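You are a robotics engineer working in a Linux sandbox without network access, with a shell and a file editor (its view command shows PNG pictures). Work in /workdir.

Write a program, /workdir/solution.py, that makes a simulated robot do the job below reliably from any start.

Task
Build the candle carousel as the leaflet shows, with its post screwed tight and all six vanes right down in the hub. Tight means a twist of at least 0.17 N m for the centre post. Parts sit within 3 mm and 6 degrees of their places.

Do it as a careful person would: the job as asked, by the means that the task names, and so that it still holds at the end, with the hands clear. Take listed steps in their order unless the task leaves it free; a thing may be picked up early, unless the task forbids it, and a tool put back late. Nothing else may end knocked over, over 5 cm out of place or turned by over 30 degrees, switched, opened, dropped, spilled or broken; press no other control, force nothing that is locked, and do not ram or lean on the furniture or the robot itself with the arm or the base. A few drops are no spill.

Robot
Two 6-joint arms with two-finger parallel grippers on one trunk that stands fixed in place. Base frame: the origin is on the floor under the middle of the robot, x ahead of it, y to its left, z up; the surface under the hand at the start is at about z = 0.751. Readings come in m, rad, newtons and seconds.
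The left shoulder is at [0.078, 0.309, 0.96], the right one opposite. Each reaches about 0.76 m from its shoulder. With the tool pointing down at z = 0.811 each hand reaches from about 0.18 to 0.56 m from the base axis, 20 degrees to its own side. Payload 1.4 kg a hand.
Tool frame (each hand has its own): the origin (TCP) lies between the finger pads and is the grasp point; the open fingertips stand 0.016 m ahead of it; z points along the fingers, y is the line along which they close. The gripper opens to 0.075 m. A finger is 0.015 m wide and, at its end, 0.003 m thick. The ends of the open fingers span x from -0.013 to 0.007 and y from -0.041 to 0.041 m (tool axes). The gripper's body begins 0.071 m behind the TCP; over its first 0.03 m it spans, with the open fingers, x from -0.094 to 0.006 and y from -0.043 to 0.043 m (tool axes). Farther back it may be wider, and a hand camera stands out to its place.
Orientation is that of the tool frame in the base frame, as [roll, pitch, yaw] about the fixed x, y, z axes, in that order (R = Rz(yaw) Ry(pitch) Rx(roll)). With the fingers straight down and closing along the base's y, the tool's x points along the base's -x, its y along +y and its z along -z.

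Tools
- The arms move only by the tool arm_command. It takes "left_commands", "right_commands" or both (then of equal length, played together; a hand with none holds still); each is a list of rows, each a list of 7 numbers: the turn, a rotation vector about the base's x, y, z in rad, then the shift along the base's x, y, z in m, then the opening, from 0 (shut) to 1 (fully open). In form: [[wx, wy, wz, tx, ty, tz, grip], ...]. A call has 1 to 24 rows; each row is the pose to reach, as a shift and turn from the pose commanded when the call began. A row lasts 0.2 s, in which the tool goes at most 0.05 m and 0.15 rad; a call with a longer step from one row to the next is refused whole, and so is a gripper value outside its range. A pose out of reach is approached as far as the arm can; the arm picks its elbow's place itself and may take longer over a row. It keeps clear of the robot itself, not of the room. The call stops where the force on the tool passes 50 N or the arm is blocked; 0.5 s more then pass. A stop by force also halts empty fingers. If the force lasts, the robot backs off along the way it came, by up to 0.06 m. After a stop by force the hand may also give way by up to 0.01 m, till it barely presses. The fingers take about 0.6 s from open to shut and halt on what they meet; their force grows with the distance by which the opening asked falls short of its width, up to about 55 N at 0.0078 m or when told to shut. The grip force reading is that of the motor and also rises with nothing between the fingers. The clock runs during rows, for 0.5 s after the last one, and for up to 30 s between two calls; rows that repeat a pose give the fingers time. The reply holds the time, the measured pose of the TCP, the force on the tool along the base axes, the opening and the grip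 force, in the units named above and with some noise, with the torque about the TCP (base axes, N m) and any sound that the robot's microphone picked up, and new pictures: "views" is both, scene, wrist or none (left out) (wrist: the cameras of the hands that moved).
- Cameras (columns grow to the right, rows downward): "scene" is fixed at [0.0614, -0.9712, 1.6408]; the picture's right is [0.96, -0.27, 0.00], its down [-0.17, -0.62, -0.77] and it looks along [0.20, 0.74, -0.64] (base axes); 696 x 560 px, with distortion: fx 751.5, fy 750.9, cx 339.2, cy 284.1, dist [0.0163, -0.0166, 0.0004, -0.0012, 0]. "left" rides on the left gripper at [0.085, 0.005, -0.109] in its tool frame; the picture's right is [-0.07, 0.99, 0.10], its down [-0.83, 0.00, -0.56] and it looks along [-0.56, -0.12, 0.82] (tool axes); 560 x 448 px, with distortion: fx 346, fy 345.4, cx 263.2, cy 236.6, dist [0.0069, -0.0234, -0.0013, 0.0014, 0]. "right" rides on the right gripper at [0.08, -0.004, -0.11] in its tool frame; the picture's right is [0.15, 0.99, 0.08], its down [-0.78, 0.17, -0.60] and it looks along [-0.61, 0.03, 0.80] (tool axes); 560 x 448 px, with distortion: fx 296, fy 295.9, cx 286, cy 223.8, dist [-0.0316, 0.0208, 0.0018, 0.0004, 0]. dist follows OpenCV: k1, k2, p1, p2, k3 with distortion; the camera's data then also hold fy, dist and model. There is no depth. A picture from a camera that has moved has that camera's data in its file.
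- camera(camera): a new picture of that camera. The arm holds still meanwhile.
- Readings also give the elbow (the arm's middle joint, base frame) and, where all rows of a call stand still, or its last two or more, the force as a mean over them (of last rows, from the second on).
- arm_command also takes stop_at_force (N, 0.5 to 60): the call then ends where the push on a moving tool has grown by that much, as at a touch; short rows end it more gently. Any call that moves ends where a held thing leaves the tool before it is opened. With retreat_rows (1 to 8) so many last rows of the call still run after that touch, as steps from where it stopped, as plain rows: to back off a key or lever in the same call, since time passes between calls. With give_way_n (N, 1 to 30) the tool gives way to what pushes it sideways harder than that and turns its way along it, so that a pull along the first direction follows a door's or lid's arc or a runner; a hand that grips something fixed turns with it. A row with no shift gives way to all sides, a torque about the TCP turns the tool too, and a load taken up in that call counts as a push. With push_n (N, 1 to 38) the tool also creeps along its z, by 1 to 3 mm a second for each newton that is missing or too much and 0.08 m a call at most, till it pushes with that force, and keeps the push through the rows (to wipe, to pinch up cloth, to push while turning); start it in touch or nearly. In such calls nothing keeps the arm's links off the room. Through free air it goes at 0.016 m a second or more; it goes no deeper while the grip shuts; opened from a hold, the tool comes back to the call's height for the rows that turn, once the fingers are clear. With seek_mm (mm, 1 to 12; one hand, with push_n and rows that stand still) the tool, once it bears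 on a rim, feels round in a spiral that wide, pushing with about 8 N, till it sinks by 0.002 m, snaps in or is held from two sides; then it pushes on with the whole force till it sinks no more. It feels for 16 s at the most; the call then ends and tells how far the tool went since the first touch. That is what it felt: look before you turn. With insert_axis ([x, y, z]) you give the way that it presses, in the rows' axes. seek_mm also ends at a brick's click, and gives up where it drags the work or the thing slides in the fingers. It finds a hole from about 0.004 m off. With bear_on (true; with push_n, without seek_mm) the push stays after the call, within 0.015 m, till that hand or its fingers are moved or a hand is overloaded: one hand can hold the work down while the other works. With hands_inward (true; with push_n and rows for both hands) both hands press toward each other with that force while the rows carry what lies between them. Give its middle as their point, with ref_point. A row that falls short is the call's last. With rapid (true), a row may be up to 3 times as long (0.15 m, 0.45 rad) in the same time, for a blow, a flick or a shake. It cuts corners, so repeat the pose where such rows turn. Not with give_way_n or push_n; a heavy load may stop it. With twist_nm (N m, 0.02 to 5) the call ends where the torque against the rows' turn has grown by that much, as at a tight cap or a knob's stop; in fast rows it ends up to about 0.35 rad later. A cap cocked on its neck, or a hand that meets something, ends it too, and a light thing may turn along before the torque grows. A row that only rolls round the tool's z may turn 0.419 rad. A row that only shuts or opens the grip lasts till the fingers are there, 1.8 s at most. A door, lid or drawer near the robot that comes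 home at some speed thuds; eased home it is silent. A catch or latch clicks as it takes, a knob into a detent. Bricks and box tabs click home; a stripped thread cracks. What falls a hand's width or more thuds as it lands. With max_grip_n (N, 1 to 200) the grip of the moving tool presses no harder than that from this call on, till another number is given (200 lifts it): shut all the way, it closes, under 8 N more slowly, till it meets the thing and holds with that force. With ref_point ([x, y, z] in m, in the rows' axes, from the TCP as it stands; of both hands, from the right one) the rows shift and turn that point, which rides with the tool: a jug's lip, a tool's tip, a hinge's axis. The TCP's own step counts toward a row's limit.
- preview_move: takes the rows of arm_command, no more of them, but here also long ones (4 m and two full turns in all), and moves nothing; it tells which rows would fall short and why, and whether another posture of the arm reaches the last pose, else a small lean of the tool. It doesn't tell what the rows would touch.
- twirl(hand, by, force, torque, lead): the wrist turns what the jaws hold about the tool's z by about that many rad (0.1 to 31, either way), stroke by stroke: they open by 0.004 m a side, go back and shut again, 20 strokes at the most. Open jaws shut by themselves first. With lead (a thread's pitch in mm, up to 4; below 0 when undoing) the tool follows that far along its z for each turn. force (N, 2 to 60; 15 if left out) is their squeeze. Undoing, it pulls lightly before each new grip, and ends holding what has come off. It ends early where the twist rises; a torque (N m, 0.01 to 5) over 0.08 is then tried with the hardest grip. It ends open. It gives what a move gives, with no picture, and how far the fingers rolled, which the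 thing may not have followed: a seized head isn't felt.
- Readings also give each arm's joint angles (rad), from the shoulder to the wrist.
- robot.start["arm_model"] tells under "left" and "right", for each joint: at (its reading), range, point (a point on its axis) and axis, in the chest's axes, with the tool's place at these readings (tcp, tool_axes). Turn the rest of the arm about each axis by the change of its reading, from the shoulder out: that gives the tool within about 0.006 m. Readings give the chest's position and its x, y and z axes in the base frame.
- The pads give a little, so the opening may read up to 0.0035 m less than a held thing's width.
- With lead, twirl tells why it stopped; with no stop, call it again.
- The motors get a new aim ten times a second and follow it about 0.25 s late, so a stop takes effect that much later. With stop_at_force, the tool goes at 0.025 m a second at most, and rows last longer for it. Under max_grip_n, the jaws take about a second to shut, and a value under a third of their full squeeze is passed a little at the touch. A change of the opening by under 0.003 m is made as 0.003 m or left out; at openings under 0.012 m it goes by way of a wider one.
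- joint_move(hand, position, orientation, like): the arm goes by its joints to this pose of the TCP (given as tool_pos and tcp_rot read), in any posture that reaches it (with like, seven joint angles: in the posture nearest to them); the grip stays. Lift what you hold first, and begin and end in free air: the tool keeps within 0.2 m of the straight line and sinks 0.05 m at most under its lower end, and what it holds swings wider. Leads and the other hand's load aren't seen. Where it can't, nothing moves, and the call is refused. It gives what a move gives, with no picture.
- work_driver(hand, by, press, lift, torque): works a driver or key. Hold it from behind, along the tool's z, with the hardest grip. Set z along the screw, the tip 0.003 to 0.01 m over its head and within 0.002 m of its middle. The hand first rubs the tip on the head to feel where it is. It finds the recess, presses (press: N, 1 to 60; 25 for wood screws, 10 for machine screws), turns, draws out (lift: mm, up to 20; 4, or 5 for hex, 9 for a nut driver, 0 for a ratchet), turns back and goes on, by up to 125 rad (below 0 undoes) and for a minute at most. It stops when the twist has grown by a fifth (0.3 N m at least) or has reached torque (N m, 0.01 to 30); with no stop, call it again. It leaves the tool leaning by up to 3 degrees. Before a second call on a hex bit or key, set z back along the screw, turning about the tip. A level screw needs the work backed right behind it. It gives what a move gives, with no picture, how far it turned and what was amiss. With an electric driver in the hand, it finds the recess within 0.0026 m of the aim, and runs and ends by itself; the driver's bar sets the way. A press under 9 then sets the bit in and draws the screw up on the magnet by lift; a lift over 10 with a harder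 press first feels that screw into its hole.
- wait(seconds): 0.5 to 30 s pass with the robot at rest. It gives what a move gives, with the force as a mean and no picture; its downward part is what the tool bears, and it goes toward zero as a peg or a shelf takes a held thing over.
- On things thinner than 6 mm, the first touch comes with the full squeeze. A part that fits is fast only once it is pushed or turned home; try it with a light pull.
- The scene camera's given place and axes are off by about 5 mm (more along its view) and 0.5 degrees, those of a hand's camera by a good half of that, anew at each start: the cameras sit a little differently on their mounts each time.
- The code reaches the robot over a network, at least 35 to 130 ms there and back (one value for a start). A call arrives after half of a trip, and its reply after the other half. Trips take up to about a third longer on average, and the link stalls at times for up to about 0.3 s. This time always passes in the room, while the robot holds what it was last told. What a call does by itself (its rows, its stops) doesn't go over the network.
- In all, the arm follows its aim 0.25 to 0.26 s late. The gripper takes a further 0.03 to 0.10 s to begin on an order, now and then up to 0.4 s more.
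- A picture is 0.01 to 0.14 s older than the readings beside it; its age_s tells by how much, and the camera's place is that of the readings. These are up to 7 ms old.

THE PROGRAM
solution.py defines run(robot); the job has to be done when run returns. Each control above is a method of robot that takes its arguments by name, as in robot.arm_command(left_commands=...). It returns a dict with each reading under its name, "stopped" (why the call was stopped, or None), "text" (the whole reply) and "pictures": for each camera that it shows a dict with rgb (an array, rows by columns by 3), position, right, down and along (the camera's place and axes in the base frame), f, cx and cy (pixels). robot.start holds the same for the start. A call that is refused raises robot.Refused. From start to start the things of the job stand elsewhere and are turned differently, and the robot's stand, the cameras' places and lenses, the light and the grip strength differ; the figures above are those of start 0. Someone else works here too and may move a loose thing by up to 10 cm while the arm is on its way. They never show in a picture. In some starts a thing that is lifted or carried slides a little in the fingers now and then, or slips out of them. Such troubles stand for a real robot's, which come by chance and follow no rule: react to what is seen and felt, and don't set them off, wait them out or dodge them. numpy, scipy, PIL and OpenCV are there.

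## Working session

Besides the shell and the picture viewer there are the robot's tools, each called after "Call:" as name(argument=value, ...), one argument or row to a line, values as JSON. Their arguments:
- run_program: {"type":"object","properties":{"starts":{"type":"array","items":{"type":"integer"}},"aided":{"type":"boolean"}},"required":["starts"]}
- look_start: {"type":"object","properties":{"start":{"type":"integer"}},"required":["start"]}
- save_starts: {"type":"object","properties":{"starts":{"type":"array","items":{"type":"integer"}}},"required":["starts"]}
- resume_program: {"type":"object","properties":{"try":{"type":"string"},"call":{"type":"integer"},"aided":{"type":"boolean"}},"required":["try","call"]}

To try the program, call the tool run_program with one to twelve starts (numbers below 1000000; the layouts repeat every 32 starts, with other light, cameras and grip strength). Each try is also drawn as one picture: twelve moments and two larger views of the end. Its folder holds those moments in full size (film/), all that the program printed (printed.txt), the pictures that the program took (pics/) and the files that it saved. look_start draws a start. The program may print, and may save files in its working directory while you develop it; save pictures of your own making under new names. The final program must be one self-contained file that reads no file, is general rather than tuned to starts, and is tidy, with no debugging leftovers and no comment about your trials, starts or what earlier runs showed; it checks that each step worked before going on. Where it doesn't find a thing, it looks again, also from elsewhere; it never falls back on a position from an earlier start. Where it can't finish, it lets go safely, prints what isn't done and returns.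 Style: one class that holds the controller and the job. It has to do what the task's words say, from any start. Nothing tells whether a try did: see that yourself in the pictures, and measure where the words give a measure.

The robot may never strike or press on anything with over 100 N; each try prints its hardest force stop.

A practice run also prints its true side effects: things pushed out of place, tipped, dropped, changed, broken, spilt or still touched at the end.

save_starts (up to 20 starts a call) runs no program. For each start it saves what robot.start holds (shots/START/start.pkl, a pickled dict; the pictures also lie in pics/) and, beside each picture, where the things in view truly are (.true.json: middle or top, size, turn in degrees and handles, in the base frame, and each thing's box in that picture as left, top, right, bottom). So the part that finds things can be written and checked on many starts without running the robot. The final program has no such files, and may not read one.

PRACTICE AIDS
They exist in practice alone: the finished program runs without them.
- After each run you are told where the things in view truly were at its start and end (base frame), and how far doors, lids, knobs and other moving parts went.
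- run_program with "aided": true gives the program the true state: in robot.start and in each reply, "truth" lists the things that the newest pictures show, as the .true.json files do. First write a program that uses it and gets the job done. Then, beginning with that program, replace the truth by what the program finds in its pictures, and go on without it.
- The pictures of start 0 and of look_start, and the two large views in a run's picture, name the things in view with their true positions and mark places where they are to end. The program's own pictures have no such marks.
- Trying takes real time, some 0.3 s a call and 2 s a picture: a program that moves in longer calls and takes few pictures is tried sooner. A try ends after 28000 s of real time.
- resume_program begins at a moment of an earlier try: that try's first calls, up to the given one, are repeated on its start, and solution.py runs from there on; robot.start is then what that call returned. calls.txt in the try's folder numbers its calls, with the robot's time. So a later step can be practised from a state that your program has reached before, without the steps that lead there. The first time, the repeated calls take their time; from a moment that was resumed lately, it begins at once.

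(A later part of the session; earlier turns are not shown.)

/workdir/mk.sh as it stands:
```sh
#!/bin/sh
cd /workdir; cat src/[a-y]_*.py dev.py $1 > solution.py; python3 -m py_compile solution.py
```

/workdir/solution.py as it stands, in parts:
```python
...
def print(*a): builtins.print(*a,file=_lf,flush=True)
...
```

```bash
cd /workdir && ls && ls runs | tail -20 && find . -type f | wc -l && tail -30 solution.py && cat x1.py && cat sm
```

```text
__pycache__
bundle.py
core.py
dev.py
ed.py
fake.py
fin.py
lg
lr
mk.sh
mont.py
pics
pv.py
rg.py
runs
shots
sm
sn.py
sol_043.py
solution.py
src
src_043
start0
t1.py
t2.py
t3.py
t4.py
t5.py
t6.py
tr.py
v
x1.py
x7.py
x8.py
042_start19
042_start23
042_start3
042_start8
043_start2049
043_start2084
043_start2119
043_start2154
043_start2189
043_start2224
043_start2260
043_start2295
044_start2084
044_start2189
044_start2260
044_start2295
044_start3013
044_start3049
044_start3087
044_start3121
723
    lo,hi=(np.zeros(2),np.array(view.valid.shape[::-1],float)) if full or not ins.any() else (uv[ins].min(0)-pad,uv[ins].max(0)+pad)
    k=size/(hi-lo).max()
    im=cv2.warpAffine(view.rgb[...,::-1],np.array([[k,0,-lo[0]*k],[0,k,-lo[1]*k]]),(size,int(size*0.8) if full else size),flags=cv2.INTER_CUBIC).clip(0,255).astype(np.uint8)
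    for j,u in enumerate(U):
        for p in ((u-lo)*k).clip(-1e4,1e4): cv2.circle(im,tuple((p*16).astype(int)),11 if k>1.5 else 5,[(255,255,0),(255,0,255),(0,255,0)][j%3],-1,cv2.LINE_AA,4)
    if text:cv2.putText(im,text,(2,12),0,0.42,(0,0,0),3);cv2.putText(im,text,(2,12),0,0.42,(0,255,255),1)
    return im
class _U(pickle.Unpickler):
    def find_class(s,m,n): return Record if n in('Record','SimpleNamespace') else super().find_class(m,n)
import types as _t
Record.__reduce__=lambda s:(_t.SimpleNamespace,(),{k:v for k,v in vars(s).items() if k!='log'})
def resume(robot,path):
    s=Dev.__new__(Dev);s.robot=Spy(robot);s.reply=robot.start;os.makedirs('views',exist_ok=True);vars(s).update(_U(open('/workdir/runs/'+path,'rb')).load());s.robot.n=s.n;s.faults=Setback,robot.Refused,ValueError,cv2.error
    s.set_scale(s.scale);reshape(s)
    for a in s.arms:vars(a).setdefault('balks',0)
    return s
def reshape(s):
    for t in s.things:t.shape,t.blocks=s.shapes[t.kind],s.blocks[t.kind]
    for k,L in s.fitted.items():
        for i in L if k!='hub' else ():h=s.host(k);h.shape=joined(h.shape,s.shapes[k],s.seats(k)[i]);h.blocks=h.blocks+placed(s.blocks[k],s.seats(k)[i])
def go(robot,state=None,until=None,limit=99,recover=False,cls=None):
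    Dev.limit=limit;s=resume(robot,state) if state else (cls or Dev)(robot);Dev.until=staticmethod(until) if until else None;t=time.time();c=time.process_time()
    try:
        if recover:s.free_hands(True);s.survey(1.5)
        s.build()
    except Stop:pass
    except Exception:print(traceback.format_exc())
    s.say('END real %.0f cpu %.0f'%(time.time()-t,time.process_time()-c),{k:len(v) for k,v in s.fitted.items()});return s
def run(robot):
    go(robot,limit=14)
def run(robot):
    go(robot,limit=14)
#!/usr/bin/env python3
# sm [RUN] : summary per start
import sys,glob,re,os
R=sys.argv[1] if len(sys.argv)>1 else sorted(os.listdir('/workdir/runs'))[-1][:3]
for d in sorted(glob.glob('/workdir/runs/%s*'%R),key=lambda d:int(d.split('start')[1])):
    L=open(d+'/out.txt').read().split('\n');o=[];step=''
    for i,l in enumerate(L):
        m=re.match(r'#(\d+) t\d+ CHECKPOINT (\w+) ?(\w*)',l)
        if m and m[2]!='setback':step=m[3] or m[2]
        if l.startswith('Setback'):o.append('   %s %s: %s [%s]'%(L[i+1].split()[0],step,l[9:90],' '.join(L[i+1].split(' at ')[1].split(' > ')[-3:])))
        if l.startswith('Traceback'):o+=['   '+x for x in L[i:i+40] if x and not x.startswith('#')][-4:]
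    e=[l for l in L if ' END ' in l]
    print(os.path.basename(d),re.sub(r"['{}:,]",'',e[0]) if e else 'NO END '+L[-2][:80],'relay',sum(bool(re.search('grasp.*vane.* r[12] ',l)) for l in L));
    if o:print('\n'.join(o))
```

```bash
cd /workdir && ./mk.sh x1.py && python3 -c "import ast;ast.parse(open('solution.py').read());print('ok')" && ls runs | tail -3
```

```text
ok
044_start3049
044_start3087
044_start3121
```

Call:
run_program(
  starts=[4000,4034,4070,4107,4146,4181,4214,4248,4282,4316],
  aided=true,
)

```text
start 4000: the program ran to its end; ended at 2162 s after 1097 calls; force stops 0; side effects: none; picture: runs/045_start4000/film.png
truly, at the start (base frame, m): carousel base middle [0.431, -0.03, 0.769], turned -178.0 degrees; thin red candle middle [0.345, -0.229, 0.808], turned 84.0 degrees; thin red candle middle [0.347, -0.281, 0.808], turned -5.0 degrees; thin red candle middle [0.349, -0.332, 0.808], turned -32.0 degrees; thin red candle middle [0.351, -0.384, 0.808], turned 1.0 degrees; vane hub middle [0.448, -0.176, 0.776], turned 145.0 degrees; wooden vane middle [0.275, 0.294, 0.764], turned -67.0 degrees; wooden vane middle [0.405, 0.321, 0.785], turned -86.0 degrees; wooden vane middle [0.541, 0.325, 0.764], turned 7.0 degrees; wooden vane middle [0.327, 0.183, 0.785], turned -86.0 degrees; wooden vane middle [0.415, 0.189, 0.785], turned -86.0 degrees; wooden vane middle [0.502, 0.196, 0.785], turned -86.0 degrees; centre post middle [0.493, -0.36, 0.844], turned -51.0 degrees; carousel post board middle [0.435, -0.303, 0.766], turned -88.0 degrees; vane board middle [0.41, 0.253, 0.768], turned -86.0 degrees; carousel leaflet middle [0.686, -0.064, 0.884], turned -87.0 degrees
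truly, at the end (base frame, m): carousel base middle [0.365, -0.004, 0.769], turned 125.0 degrees; thin red candle middle [0.355, -0.057, 0.812], turned -154.0 degrees; thin red candle middle [0.417, -0.013, 0.812], turned 47.0 degrees; thin red candle middle [0.312, 0.005, 0.812], turned 98.0 degrees; thin red candle middle [0.374, 0.049, 0.812], turned 54.0 degrees; vane hub middle [0.365, -0.004, 0.93], turned 38.0 degrees; wooden vane middle [0.412, 0.033, 0.943], turned 38.0 degrees; wooden vane middle [0.357, 0.055, 0.945], turned 98.0 degrees; wooden vane middle [0.42, -0.027, 0.942], turned -22.0 degrees; wooden vane middle [0.373, -0.064, 0.942], turned -82.0 degrees; wooden vane middle [0.31, 0.018, 0.945], turned 158.0 degrees; wooden vane middle [0.318, -0.041, 0.944], turned -142.0 degrees; centre post middle [0.365, -0.004, 0.856], turned -159.0 degrees; carousel post board middle [0.436, -0.303, 0.766], turned -88.0 degrees; vane board middle [0.42, 0.246, 0.768], turned -86.0 degrees; mould half middle [0.474, 0.507, 0.805], turned 126.0 degrees

start 4034: the program ran to its end; ended at 2080 s after 1114 calls; force stops 0; side effects: none; picture: runs/045_start4034/film.png
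truly, at the start (base frame, m): carousel base middle [0.472, 0.139, 0.756], turned 142.0 degrees; thin red candle middle [0.391, -0.097, 0.792], turned -115.0 degrees; thin red candle middle [0.39, -0.143, 0.792], turned 149.0 degrees; thin red candle middle [0.389, -0.189, 0.792], turned -179.0 degrees; thin red candle middle [0.388, -0.235, 0.792], turned -38.0 degrees; vane hub middle [0.52, -0.156, 0.763], turned -79.0 degrees; wooden vane middle [0.406, 0.501, 0.77], turned -109.0 degrees; wooden vane middle [0.48, 0.475, 0.77], turned -109.0 degrees; wooden vane middle [0.554, 0.45, 0.77], turned -109.0 degrees; wooden vane middle [0.367, 0.389, 0.77], turned -109.0 degrees; wooden vane middle [0.441, 0.336, 0.761], turned 70.0 degrees; wooden vane middle [0.515, 0.338, 0.77], turned -109.0 degrees; centre post middle [0.504, -0.207, 0.824], turned -90.0 degrees; vane board middle [0.46, 0.417, 0.756], turned -109.0 degrees; carousel post board middle [0.468, -0.168, 0.754], turned -91.0 degrees; carousel leaflet middle [0.715, 0.137, 0.873], turned -90.0 degrees
truly, at the end (base frame, m): carousel base middle [0.378, 0.09, 0.756], turned 56.0 degrees; thin red candle middle [0.33, 0.081, 0.794], turned -125.0 degrees; thin red candle middle [0.425, 0.099, 0.794], turned -33.0 degrees; thin red candle middle [0.368, 0.137, 0.794], turned 19.0 degrees; vane hub middle [0.378, 0.09, 0.9], turned 110.0 degrees; wooden vane middle [0.43, 0.08, 0.913], turned -10.0 degrees; wooden vane middle [0.396, 0.039, 0.912], turned -70.0 degrees; wooden vane middle [0.359, 0.14, 0.914], turned 109.0 degrees; wooden vane middle [0.412, 0.13, 0.915], turned 50.0 degrees; wooden vane middle [0.343, 0.048, 0.911], turned -130.0 degrees; wooden vane middle [0.325, 0.099,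 0.912], turned 170.0 degrees; centre post middle [0.378, 0.09, 0.834], turned -45.0 degrees; vane board middle [0.461, 0.417, 0.756], turned -109.0 degrees; carousel post board middle [0.468, -0.167, 0.754], turned -92.0 degrees

start 4070: the program ran to its end; ended at 1848 s after 1005 calls; force stops 0; side effects: none; picture: runs/045_start4070/film.png
truly, at the start (base frame, m): carousel base middle [0.444, -0.045, 0.768], turned 27.0 degrees; thin red candle middle [0.377, -0.223, 0.808], turned 127.0 degrees; thin red candle middle [0.375, -0.274, 0.808], turned -94.0 degrees; thin red candle middle [0.373, -0.326, 0.808], turned -132.0 degrees; thin red candle middle [0.371, -0.377, 0.808], turned -69.0 degrees; vane hub middle [0.501, -0.225, 0.775], turned -34.0 degrees; wooden vane middle [0.359, 0.325, 0.784], turned -81.0 degrees; wooden vane middle [0.446, 0.339, 0.784], turned -81.0 degrees; wooden vane middle [0.533, 0.353, 0.784], turned -81.0 degrees; wooden vane middle [0.38, 0.195, 0.784], turned -81.0 degrees; wooden vane middle [0.467, 0.209, 0.784], turned -81.0 degrees; wooden vane middle [0.553, 0.223, 0.784], turned -81.0 degrees; centre post middle [0.51, -0.35, 0.843], turned -58.0 degrees; wick pin middle [0.399, 0.532, 0.81], turned 118.0 degrees; vane board middle [0.457, 0.272, 0.767], turned -81.0 degrees; carousel post board middle [0.462, -0.304, 0.765], turned -92.0 degrees
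truly, at the end (base frame, m): carousel base middle [0.407, -0.002, 0.768], turned 3.0 degrees; thin red candle middle [0.371, -0.042, 0.811], turned -110.0 degrees; thin red candle middle [0.447, -0.038, 0.811], turned 41.0 degrees; thin red candle middle [0.366, 0.035, 0.811], turned -107.0 degrees; thin red candle middle [0.443, 0.038, 0.811], turned -44.0 degrees; vane hub middle [0.407, -0.002, 0.929], turned 59.0 degrees; wooden vane middle [0.347, 0.0, 0.941], turned 180.0 degrees; wooden vane middle [0.376, -0.053, 0.943], turned -121.0 degrees; wooden vane middle [0.436, -0.053, 0.945], turned -60.0 degrees; wooden vane middle [0.437, 0.05, 0.941], turned 59.0 degrees; wooden vane middle [0.466, -0.001, 0.945], turned -1.0 degrees; wooden vane middle [0.377, 0.051, 0.94], turned 119.0 degrees; centre post middle [0.407, -0.002, 0.855], turned 29.0 degrees; vane board middle [0.457, 0.272, 0.767], turned -81.0 degrees; carousel post board middle [0.462, -0.304, 0.765], turned -92.0 degrees; mould half middle [0.385, -0.571, 0.802], turned -77.0 degrees

start 4107: the program ran to its end; ended at 2414 s after 1289 calls; force stops 0; side effects: none; picture: runs/045_start4107/film.png
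truly, at the start (base frame, m): carousel base middle [0.455, 0.1, 0.759], turned 171.0 degrees; thin red candle middle [0.35, -0.14, 0.795], turned 47.0 degrees; thin red candle middle [0.352, -0.187, 0.795], turned 178.0 degrees; thin red candle middle [0.354, -0.233, 0.795], turned 16.0 degrees; thin red candle middle [0.356, -0.28, 0.795], turned 42.0 degrees; vane hub middle [0.438, -0.107, 0.766], turned -55.0 degrees; wooden vane middle [0.416, 0.497, 0.774], turned -105.0 degrees; wooden vane middle [0.492, 0.477, 0.774], turned -105.0 degrees; wooden vane middle [0.569, 0.456, 0.774], turned -105.0 degrees; wooden vane middle [0.385, 0.382, 0.774], turned -105.0 degrees; wooden vane middle [0.462, 0.361, 0.774], turned -105.0 degrees; wooden vane middle [0.538, 0.341, 0.774], turned -105.0 degrees; centre post middle [0.516, -0.235, 0.827], turned 139.0 degrees; carousel post board middle [0.432, -0.207, 0.757], turned -88.0 degrees; vane board middle [0.476, 0.417, 0.759], turned -105.0 degrees; black bag middle [0.188, 0.944, 0.942], its own corners [[0.045, 0.758, 0.942], [0.307, 0.741, 0.944], [0.332, 1.14, 0.942], [0.069, 1.156, 0.942]], 100% lying open
truly, at the end (base frame, m): carousel base middle [0.363, 0.014, 0.759], turned 131.0 degrees; thin red candle middle [0.367, 0.062, 0.799], turned 24.0 degrees; thin red candle middle [0.36, -0.034, 0.798], turned -45.0 degrees; thin red candle middle [0.412, 0.011, 0.798], turned -176.0 degrees; thin red candle middle [0.315, 0.017, 0.798], turned 160.0 degrees; vane hub middle [0.363, 0.014, 0.905], turned 92.0 degrees; wooden vane middle [0.364, -0.04, 0.918], turned -89.0 degrees; wooden vane middle [0.41, -0.012, 0.92], turned -29.0 degrees; wooden vane middle [0.315, 0.04, 0.915], turned 151.0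 degrees; wooden vane middle [0.317, -0.014, 0.916], turned -149.0 degrees; wooden vane middle [0.409, 0.043, 0.919], turned 32.0 degrees; wooden vane middle [0.362, 0.068, 0.916], turned 91.0 degrees; centre post middle [0.363, 0.014, 0.838], turned 47.0 degrees; carousel post board middle [0.432, -0.207, 0.757], turned -88.0 degrees; vane board middle [0.476, 0.417, 0.759], turned -105.0 degrees; mould half middle [0.557, -0.455, 0.791], turned 59.0 degrees

start 4146: the program ran to its end; ended at 1835 s after 942 calls; force stops 0; side effects: none; picture: runs/045_start4146/film.png
truly, at the start (base frame, m): carousel base middle [0.464, 0.076, 0.776], turned -77.0 degrees; thin red candle middle [0.36, -0.139, 0.814], turned 85.0 degrees; thin red candle middle [0.366, -0.188, 0.814], turned 32.0 degrees; thin red candle middle [0.372, -0.236, 0.814], turned 139.0 degrees; thin red candle middle [0.378, -0.285, 0.814], turned -108.0 degrees; vane hub middle [0.482, -0.097, 0.783], turned -151.0 degrees; wooden vane middle [0.394, 0.482, 0.791], turned -102.0 degrees; wooden vane middle [0.47, 0.437, 0.777], turned -167.0 degrees; wooden vane middle [0.557, 0.446, 0.791], turned -102.0 degrees; wooden vane middle [0.367, 0.359, 0.791], turned -102.0 degrees; wooden vane middle [0.438, 0.28, 0.772], turned -105.0 degrees; wooden vane middle [0.53, 0.323, 0.791], turned -102.0 degrees; centre post middle [0.523, -0.25, 0.848], turned -91.0 degrees; vane board middle [0.462, 0.4, 0.775], turned -102.0 degrees; carousel post board middle [0.452, -0.202, 0.773], turned -83.0 degrees; carousel leaflet middle [0.726, 0.091, 0.892], turned -92.0 degrees
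truly, at the end (base frame, m): carousel base middle [0.369, 0.027, 0.776], turned -92.0 degrees; thin red candle middle [0.331, -0.007, 0.817], turned 173.0 degrees; thin red candle middle [0.404, -0.01, 0.817], turned -177.0 degrees; thin red candle middle [0.407, 0.062, 0.817], turned 73.0 degrees; vane hub middle [0.369, 0.027, 0.93], turned -73.0 degrees; wooden vane middle [0.33, -0.015, 0.942], turned -133.0 degrees; wooden vane middle [0.314, 0.039, 0.945], turned 167.0 degrees; wooden vane middle [0.408, 0.068, 0.944], turned 47.0 degrees; wooden vane middle [0.353, 0.081, 0.946], turned 107.0 degrees; wooden vane middle [0.425, 0.013, 0.94], turned -13.0 degrees; wooden vane middle [0.386, -0.028, 0.941], turned -73.0 degrees; centre post middle [0.369, 0.027, 0.859], turned 42.0 degrees; vane board middle [0.461, 0.4, 0.775], turned -102.0 degrees; carousel post board middle [0.452, -0.202, 0.773], turned -83.0 degrees

start 4181: the program ran to its end; ended at 2616 s after 1317 calls; force stops 0; side effects: none; picture: runs/045_start4181/film.png
truly, at the start (base frame, m): carousel base middle [0.422, -0.11, 0.762], turned 155.0 degrees; thin red candle middle [0.336, -0.318, 0.801], turned -88.0 degrees; thin red candle middle [0.335, -0.369, 0.801], turned 49.0 degrees; thin red candle middle [0.334, -0.421, 0.801], turned -50.0 degrees; thin red candle middle [0.332, -0.473, 0.801], turned -22.0 degrees; vane hub middle [0.507, -0.284, 0.769], turned 83.0 degrees; wooden vane middle [0.41, 0.264, 0.777], turned -100.0 degrees; wooden vane middle [0.496, 0.248, 0.777], turned -100.0 degrees; wooden vane middle [0.583, 0.232, 0.777], turned -100.0 degrees; wooden vane middle [0.386, 0.134, 0.777], turned -100.0 degrees; wooden vane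 middle [0.471, 0.057, 0.757], turned -101.0 degrees; wooden vane middle [0.559, 0.102, 0.777], turned -100.0 degrees; centre post middle [0.464, -0.448, 0.837], turned 179.0 degrees; mould half middle [0.391, 0.449, 0.798], turned 106.0 degrees; carousel post board middle [0.422, -0.397, 0.759], turned -91.0 degrees; vane board middle [0.484, 0.18, 0.761], turned -100.0 degrees
truly, at the end (base frame, m): carousel base middle [0.371, -0.053, 0.762], turned 111.0 degrees; thin red candle middle [0.321, -0.031, 0.805], turned 33.0 degrees; thin red candle middle [0.392, -0.004, 0.805], turned -30.0 degrees; thin red candle middle [0.42, -0.074, 0.805], turned 42.0 degrees; thin red candle middle [0.349, -0.102, 0.805], turned 51.0 degrees; vane hub middle [0.371, -0.053, 0.923], turned 40.0 degrees; wooden vane middle [0.36, 0.006, 0.938], turned 101.0 degrees; wooden vane middle [0.417, -0.014, 0.937], turned 40.0 degrees; wooden vane middle [0.315, -0.033, 0.94], turned 161.0 degrees; wooden vane middle [0.326, -0.092, 0.937], turned -139.0 degrees; wooden vane middle [0.428, -0.073, 0.933], turned -19.0 degrees; wooden vane middle [0.382, -0.112, 0.936], turned -80.0 degrees; centre post middle [0.371, -0.053, 0.848], turned 142.0 degrees; mould half middle [0.391, 0.449, 0.798], turned 106.0 degrees; carousel post board middle [0.422, -0.397, 0.759], turned -91.0 degrees; vane board middle [0.484, 0.18, 0.761], turned -100.0 degrees

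start 4214: the program ran to its end; ended at 2119 s after 1052 calls; force stops 0; side effects: none; picture: runs/045_start4214/film.png
truly, at the start (base frame, m): carousel base middle [0.522, 0.144, 0.768], turned -179.0 degrees; thin red candle middle [0.452, -0.156, 0.804], turned 144.0 degrees; thin red candle middle [0.468, -0.2, 0.804], turned 85.0 degrees; thin red candle middle [0.485, -0.243, 0.804], turned -120.0 degrees; thin red candle middle [0.501, -0.287, 0.804], turned 20.0 degrees; vane hub middle [0.519, -0.087, 0.774], turned 39.0 degrees; wooden vane middle [0.408, 0.538, 0.764], turned 171.0 degrees; wooden vane middle [0.524, 0.508, 0.782], turned -104.0 degrees; wooden vane middle [0.601, 0.489, 0.782], turned -104.0 degrees; wooden vane middle [0.418, 0.413, 0.782], turned -104.0 degrees; wooden vane middle [0.495, 0.393, 0.782], turned -104.0 degrees; wooden vane middle [0.572, 0.374, 0.782], turned -104.0 degrees; centre post middle [0.636, -0.208, 0.836], turned 104.0 degrees; vane board middle [0.509, 0.449, 0.767], turned -104.0 degrees; carousel post board middle [0.551, -0.194, 0.766], turned -69.0 degrees; black bag middle [0.13, 0.922, 0.951], its own corners [[0.021, 0.713, 0.95], [0.282, 0.742, 0.953], [0.238, 1.139, 0.95], [-0.024, 1.11, 0.95]], 100% lying open
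truly, at the end (base frame, m): carousel base middle [0.458, 0.088, 0.768], turned 129.0 degrees; thin red candle middle [0.452, 0.039, 0.806], turned -148.0 degrees; thin red candle middle [0.41, 0.093, 0.806], turned 131.0 degrees; thin red candle middle [0.506, 0.083, 0.807], turned 18.0 degrees; thin red candle middle [0.463, 0.135, 0.807], turned 46.0 degrees; vane hub middle [0.457, 0.088, 0.913], turned 163.0 degrees; wooden vane middle [0.469, 0.035, 0.925], turned -78.0 degrees; wooden vane middle [0.497, 0.124, 0.925], turned 42.0 degrees; wooden vane middle [0.406, 0.104, 0.925], turned 162.0 degrees; wooden vane middle [0.509, 0.071, 0.926], turned -18.0 degrees; wooden vane middle [0.418, 0.051, 0.925], turned -137.0 degrees; wooden vane middle [0.446, 0.141, 0.925], turned 102.0 degrees; centre post middle [0.458, 0.088, 0.846], turned -88.0 degrees; vane board middle [0.51, 0.449, 0.767], turned -104.0 degrees; carousel post board middle [0.551, -0.193, 0.766], turned -70.0 degrees; mould half middle [0.683, -0.397, 0.805], turned 15.0 degrees

start 4248: the program ran to its end; ended at 1629 s after 881 calls; force stops 0; side effects: none; picture: runs/045_start4248/film.png
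truly, at the start (base frame, m): carousel base middle [0.473, 0.061, 0.764], turned -79.0 degrees; thin red candle middle [0.35, -0.117, 0.802], turned -76.0 degrees; thin red candle middle [0.343, -0.166, 0.802], turned 7.0 degrees; thin red candle middle [0.337, -0.216, 0.802], turned -75.0 degrees; thin red candle middle [0.33, -0.265, 0.802], turned -80.0 degrees; vane hub middle [0.494, -0.07, 0.768], turned 56.0 degrees; wooden vane middle [0.386, 0.424, 0.779], turned -90.0 degrees; wooden vane middle [0.47, 0.424, 0.779], turned -90.0 degrees; wooden vane middle [0.555, 0.424, 0.779], turned -90.0 degrees; wooden vane middle [0.385, 0.297, 0.779], turned -90.0 degrees; wooden vane middle [0.438, 0.244, 0.76], turned -100.0 degrees; wooden vane middle [0.555, 0.296, 0.779], turned -90.0 degrees; centre post middle [0.479, -0.23, 0.837], turned 108.0 degrees; carousel post board middle [0.424, -0.202, 0.761], turned -98.0 degrees; vane board middle [0.47, 0.358, 0.763], turned -90.0 degrees; carousel leaflet middle [0.709, 0.061, 0.88], turned -95.0 degrees
truly, at the end (base frame, m): carousel base middle [0.348, 0.024, 0.764], turned -161.0 degrees; thin red candle middle [0.325, -0.022, 0.806], turned 31.0 degrees; thin red candle middle [0.371, 0.071, 0.806], turned -68.0 degrees; thin red candle middle [0.301, 0.046, 0.805], turned 35.0 degrees; vane hub middle [0.348, 0.024, 0.92], turned 52.0 degrees; wooden vane middle [0.327, 0.077, 0.934], turned 112.0 degrees; wooden vane middle [0.291, 0.032, 0.934], turned 172.0 degrees; wooden vane middle [0.384, 0.07, 0.934], turned 52.0 degrees; wooden vane middle [0.371, -0.03, 0.932], turned -67.0 degrees; wooden vane middle [0.406, 0.016, 0.931], turned -8.0 degrees; wooden vane middle [0.313, -0.022, 0.933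], turned -128.0 degrees; centre post middle [0.348, 0.024, 0.848], turned -26.0 degrees; mould half middle [0.448, -0.471, 0.8], turned -17.0 degrees; vane board middle [0.469, 0.358, 0.763], turned -90.0 degrees; carousel post board middle [0.424, -0.202, 0.761], turned -98.0 degrees; mould half middle [0.668, -0.415, 0.8], turned -18.0 degrees

start 4282: the program ran to its end; ended at 2112 s after 1100 calls; force stops 0; side effects: none; picture: runs/045_start4282/film.png
truly, at the start (base frame, m): carousel base middle [0.496, 0.14, 0.769], turned 157.0 degrees; thin red candle middle [0.383, -0.119, 0.808], turned -40.0 degrees; thin red candle middle [0.386, -0.169, 0.808], turned 130.0 degrees; thin red candle middle [0.389, -0.219, 0.808], turned -76.0 degrees; thin red candle middle [0.391, -0.269, 0.808], turned -177.0 degrees; vane hub middle [0.506, -0.077, 0.776], turned 6.0 degrees; wooden vane middle [0.374, 0.452, 0.764], turned 17.0 degrees; wooden vane middle [0.525, 0.451, 0.785], turned -99.0 degrees; wooden vane middle [0.609, 0.437, 0.785], turned -99.0 degrees; wooden vane middle [0.421, 0.337, 0.77], turned -38.0 degrees; wooden vane middle [0.505, 0.325, 0.785], turned -99.0 degrees; wooden vane middle [0.589, 0.311, 0.785], turned -99.0 degrees; centre post middle [0.536, -0.247, 0.842], turned -15.0 degrees; carousel post board middle [0.472, -0.189, 0.767], turned -87.0 degrees; vane board middle [0.514, 0.386, 0.769], turned -99.0 degrees; black bag middle [0.205, 0.937, 0.951], its own corners [[0.065, 0.747, 0.95], [0.328, 0.737, 0.953], [0.344, 1.136, 0.95], [0.081, 1.146, 0.95]], 100% lying open
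truly, at the end (base frame, m): carousel base middle [0.387, 0.041, 0.769], turned 123.0 degrees; thin red candle middle [0.377, -0.01, 0.811], turned 49.0 degrees; thin red candle middle [0.438, 0.031, 0.811], turned -90.0 degrees; thin red candle middle [0.336, 0.052, 0.811], turned 24.0 degrees; thin red candle middle [0.398, 0.092, 0.811], turned -157.0 degrees; vane hub middle [0.387, 0.041, 0.925], turned -86.0 degrees; wooden vane middle [0.338, 0.009, 0.939], turned -145.0 degrees; wooden vane middle [0.382, 0.1, 0.937], turned 95.0 degrees; wooden vane middle [0.434, 0.075, 0.939], turned 34.0 degrees; wooden vane middle [0.334, 0.067, 0.937], turned 154.0 degrees; wooden vane middle [0.391, -0.016, 0.94], turned -86.0 degrees; wooden vane middle [0.439, 0.017, 0.941], turned -25.0 degrees; centre post middle [0.387, 0.041, 0.853], turned -27.0 degrees; vane board middle [0.514, 0.386, 0.769], turned -99.0 degrees; carousel post board middle [0.472, -0.189, 0.767], turned -87.0 degrees

start 4316: the program ran to its end; ended at 2587 s after 1356 calls; force stops 0; side effects: none; picture: runs/045_start4316/film.png
truly, at the start (base frame, m): carousel base middle [0.551, -0.002, 0.763], turned 83.0 degrees; thin red candle middle [0.4, -0.204, 0.799], turned 21.0 degrees; thin red candle middle [0.386, -0.248, 0.799], turned 89.0 degrees; thin red candle middle [0.372, -0.292, 0.799], turned 160.0 degrees; thin red candle middle [0.359, -0.337, 0.799], turned 99.0 degrees; vane hub middle [0.487, -0.284, 0.77], turned -71.0 degrees; wooden vane middle [0.467, 0.402, 0.778], turned -114.0 degrees; wooden vane middle [0.539, 0.37, 0.778], turned -114.0 degrees; wooden vane middle [0.611, 0.338, 0.778], turned -114.0 degrees; wooden vane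 middle [0.419, 0.294, 0.778], turned -114.0 degrees; wooden vane middle [0.467, 0.193, 0.763], turned -120.0 degrees; wooden vane middle [0.563, 0.229, 0.778], turned -114.0 degrees; centre post middle [0.502, -0.366, 0.831], turned 59.0 degrees; carousel post board middle [0.455, -0.294, 0.761], turned -107.0 degrees; vane board middle [0.514, 0.314, 0.763], turned -114.0 degrees; black bag middle [0.237, 0.871, 0.946], its own corners [[0.088, 0.689, 0.946], [0.35, 0.665, 0.948], [0.387, 1.063, 0.946], [0.125, 1.087, 0.946]], 100% lying open
truly, at the end (base frame, m): carousel base middle [0.388, 0.013, 0.763], turned -44.0 degrees; thin red candle middle [0.34, 0.013, 0.802], turned 73.0 degrees; thin red candle middle [0.388, -0.034, 0.802], turned -147.0 degrees; thin red candle middle [0.388, 0.062, 0.802], turned 142.0 degrees; thin red candle middle [0.436, 0.014, 0.802], turned -78.0 degrees; vane hub middle [0.388, 0.013, 0.908], turned -143.0 degrees; wooden vane middle [0.381, 0.067, 0.921], turned 97.0 degrees; wooden vane middle [0.431, 0.046, 0.921], turned 37.0 degrees; wooden vane middle [0.437, -0.008, 0.922], turned -24.0 degrees; wooden vane middle [0.338, 0.034, 0.92], turned 158.0 degrees; wooden vane middle [0.394, -0.04, 0.92], turned -83.0 degrees; wooden vane middle [0.345, -0.019, 0.921], turned -143.0 degrees; centre post middle [0.388, 0.013, 0.841], turned -121.0 degrees; carousel post board middle [0.453, -0.294, 0.761], turned -107.0 degrees; vane board middle [0.516, 0.312, 0.763], turned -114.0 degrees; mould half middle [0.678, -0.431, 0.799], turned 71.0 degrees
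```

```bash
cd /workdir && ./sm 045; find runs -type f | wc -l
```

```text
045_start4000 #1097 t2162 END real 2576 cpu 238 post 1 candle 4 hub 1 vane 6 relay 2
   #819 vane: the vane isn't where it was seen. [reach_for locate locate]
   #888 vane: the fingers don't get round the vane. [pick reach_for reach_for]
045_start4034 #1114 t2080 END real 2562 cpu 206 post 1 candle 4 hub 1 vane 6 relay 1
045_start4070 #1005 t1848 END real 2122 cpu 183 post 1 candle 4 hub 1 vane 6 relay 0
   #675 vane: the vane sticks. [install fetch pick]
045_start4107 #1289 t2414 END real 2780 cpu 206 post 1 candle 4 hub 1 vane 6 relay 0
   #100 tune_arms: the views of the base don't agree. [tune_arms calibrate calibrate]
   #537 candle: the left arm fell short. [travel play send]
   #562 candle: the left arm fell short. [travel play send]
   #618 candle: the left arm fell short. [travel play send]
045_start4146 #942 t1835 END real 2072 cpu 183 post 1 candle 4 hub 1 vane 6 relay 0
045_start4181 #1317 t2616 END real 3113 cpu 316 post 1 candle 4 hub 1 vane 6 relay 7
   #1199 vane: the vane or its seat isn't where it should be. [sits measure measure]
045_start4214 #1052 t2119 END real 2564 cpu 212 post 1 candle 4 hub 1 vane 6 relay 2
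045_start4248 #881 t1629 END real 1922 cpu 156 post 1 candle 4 hub 1 vane 6 relay 0
045_start4282 #1100 t2112 END real 2627 cpu 208 post 1 candle 4 hub 1 vane 6 relay 5
045_start4316 #1356 t2587 END real 2997 cpu 266 post 1 candle 4 hub 1 vane 6 relay 3
   #46 get_bearings: the base can't be seen well enough. [get_bearings calibrate calibrate]
   #92 get_bearings: the base can't be seen well enough. [get_bearings calibrate calibrate]
   #694 candle: the left arm fell short. [travel play send]
   #768 hub: stopped in row 6 (right hand): the held thing left the tool; the commanded pose i [travel play send]
   #1289 vane: the vane doesn't sit right down. [install]
17187
```

```bash
cd /workdir && ./lr 045_start4107 505 660 | cut -c1-260 | head -120; echo; ./lr 045_start4316 0 140 | cut -c1-220 | head -70
```

```text
#506 meas candle h10.3 (0.2 0.3) (-0.0 -0.1) m0.96 0.86 lag(0.4 0.7 1.0) F(0 1 -0) w11.4
#509 meas candle h10.3 (0.2 0.3) (-0.1 -0.1) m0.97 0.85 lag(0.4 0.7 1.0) F(0 1 1) w11.4
#512 meas candle h-0.0 (-0.0 0.2) (0.0 0.2) m0.96 0.86 lag(0.5 0.4 0.2) F(0 0 2) w11.4
#518 meas candle h0.1 (0.1 0.3) (0.1 -0.0) m0.97 0.87 lag(0.9 0.2 -0.1) F(-0 -0 -0) w22.2
#520 CHECKPOINT install candle
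#522 locate candle (0.9 -1.3 0.0)d (-0.8 -2.6 1.3)mm m0.94 err(-6 -7 -2) tilt 1/0
#524 locate candle (-0.6 0.4 -0.0)d (0.8 -0.1 -0.3)mm m0.99 err(-5 -8 -3) tilt 1/0
#528 grasp right candle cost 1.8 r0 w12 lean 45 slack 0.68 lag(-0.3 0.3 0.3) F(1 1 0) w30.0
#532 held (-0.0 0.0 0.0)d (0.7 -0.2 0.2)mm m1.00 lag(0.6 1.0 -0.6) F(1 -0 -1) w11.1
#532 seat 3 cost 0.6
#535 held (-0.1 -0.2 0.0)d (0.2 0.1 -0.0)mm m0.97 lag(-0.4 0.3 3.8) F(-0 0 -0) w11.1
#536 locate base (0.4 0.5 0.2)d (-1.1 1.2 -0.4)mm m0.93 err(2 -7 -1) tilt 0/0
 !#537 arm_command left hand out of reach, approached as far as the arm can: row 13 (row 13: the arm would meet the other arm; short by 0.035 m and 0.052 rad)
Setback: the left arm fell short.
#537 at install > start_part > watch_seat > watch > travel > play > send
#558 seat 3 cost 0.6
#560 held (-0.0 -0.1 0.0)d (0.1 0.1 -0.0)mm m0.99 lag(1.1 -2.5 2.5) F(-0 0 0) w11.1
#561 locate base (0.2 -0.1 0.8)d (-1.6 1.8 1.7)mm m0.90 err(1 -5 -1) tilt 0/0
 !#562 arm_command left hand out of reach, approached as far as the arm can: row 13 (row 13: the arm would meet the other arm; short by 0.033 m and 0.052 rad)
Setback: the left arm fell short.
#562 at install > start_part > watch_seat > watch > travel > play > send
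#604 map 14 missing {} edge 0.25 base (0.359 0.004 0.741) 0.77
#606 locate candle (1.8 0.9 1.1)d (-2.7 1.4 3.2)mm m0.99 err(-1 -10 -1) tilt 2/0
#608 locate candle (1.1 0.8 0.7)d (-0.6 0.3 -0.3)mm m0.99 err(-1 -10 -2) tilt 3/0
#610 grasp right candle cost 1.8 r0 w12 lean 45 slack 0.84 lag(0.3 -0.7 -0.5) F(-0 0 -0) w30.0
#614 held (0.1 -0.1 0.0)d (1.2 0.8 0.2)mm m0.97 lag(-0.7 -0.2 -3.1) F(-1 0 -1) w11.4
#614 seat 3 cost 0.5
#616 held (0.1 -0.1 0.0)d (-0.0 0.1 0.0)mm m0.98 lag(-0.0 0.8 -0.9) F(-1 0 0) w11.4
#617 locate base (0.9 -0.2 0.2)d (0.0 5.7 1.4)mm m0.89 err(2 -7 -1) tilt 0/0
 !#618 arm_command left hand out of reach, approached as far as the arm can: row 13 (row 13: the arm would meet the other arm; short by 0.03 m and 0.052 rad)
Setback: the left arm fell short.
#618 at install > start_part > watch_seat > watch > travel > play > send
#639 seat 3 cost 0.5
#641 held (-0.1 0.3 0.0)d (-0.1 -0.2 -0.0)mm m0.88 lag(4.9 -1.8 -0.2) F(1 -0 0) w11.4
#642 locate base (0.3 0.3 0.6)d (-3.7 -0.7 0.9)mm m0.89 err(1 -5 -1) tilt 0/0
#645 meas candle h28.9 (8.0 -1.8) (-1.4 3.8) m0.96 0.85 lag(4.8 -1.9 -0.3) F(1 1 -0) w11.4
#648 meas candle h17.9 (-0.3 0.9) (-0.8 -0.4) m0.90 0.87 lag(0.2 0.0 -1.9) F(1 0 0) w11.4
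#658 meas candle h16.8 (-1.4 0.6) (0.4 0.2) m0.92 0.87 lag(-0.2 0.3 1.1) F(0 1 1) w11.4

#0 CHECKPOINT get_bearings
#46 cal None scale 1.060 [1.007] err(385 84 4) tilt 0/0
Setback: the base can't be seen well enough.
#46 at get_bearings > calibrate > calibrate
#92 cal None scale 1.060 [1.007] err(385 88 4) tilt 0/0
Setback: the base can't be seen well enough.
#92 at get_bearings > calibrate > calibrate
```

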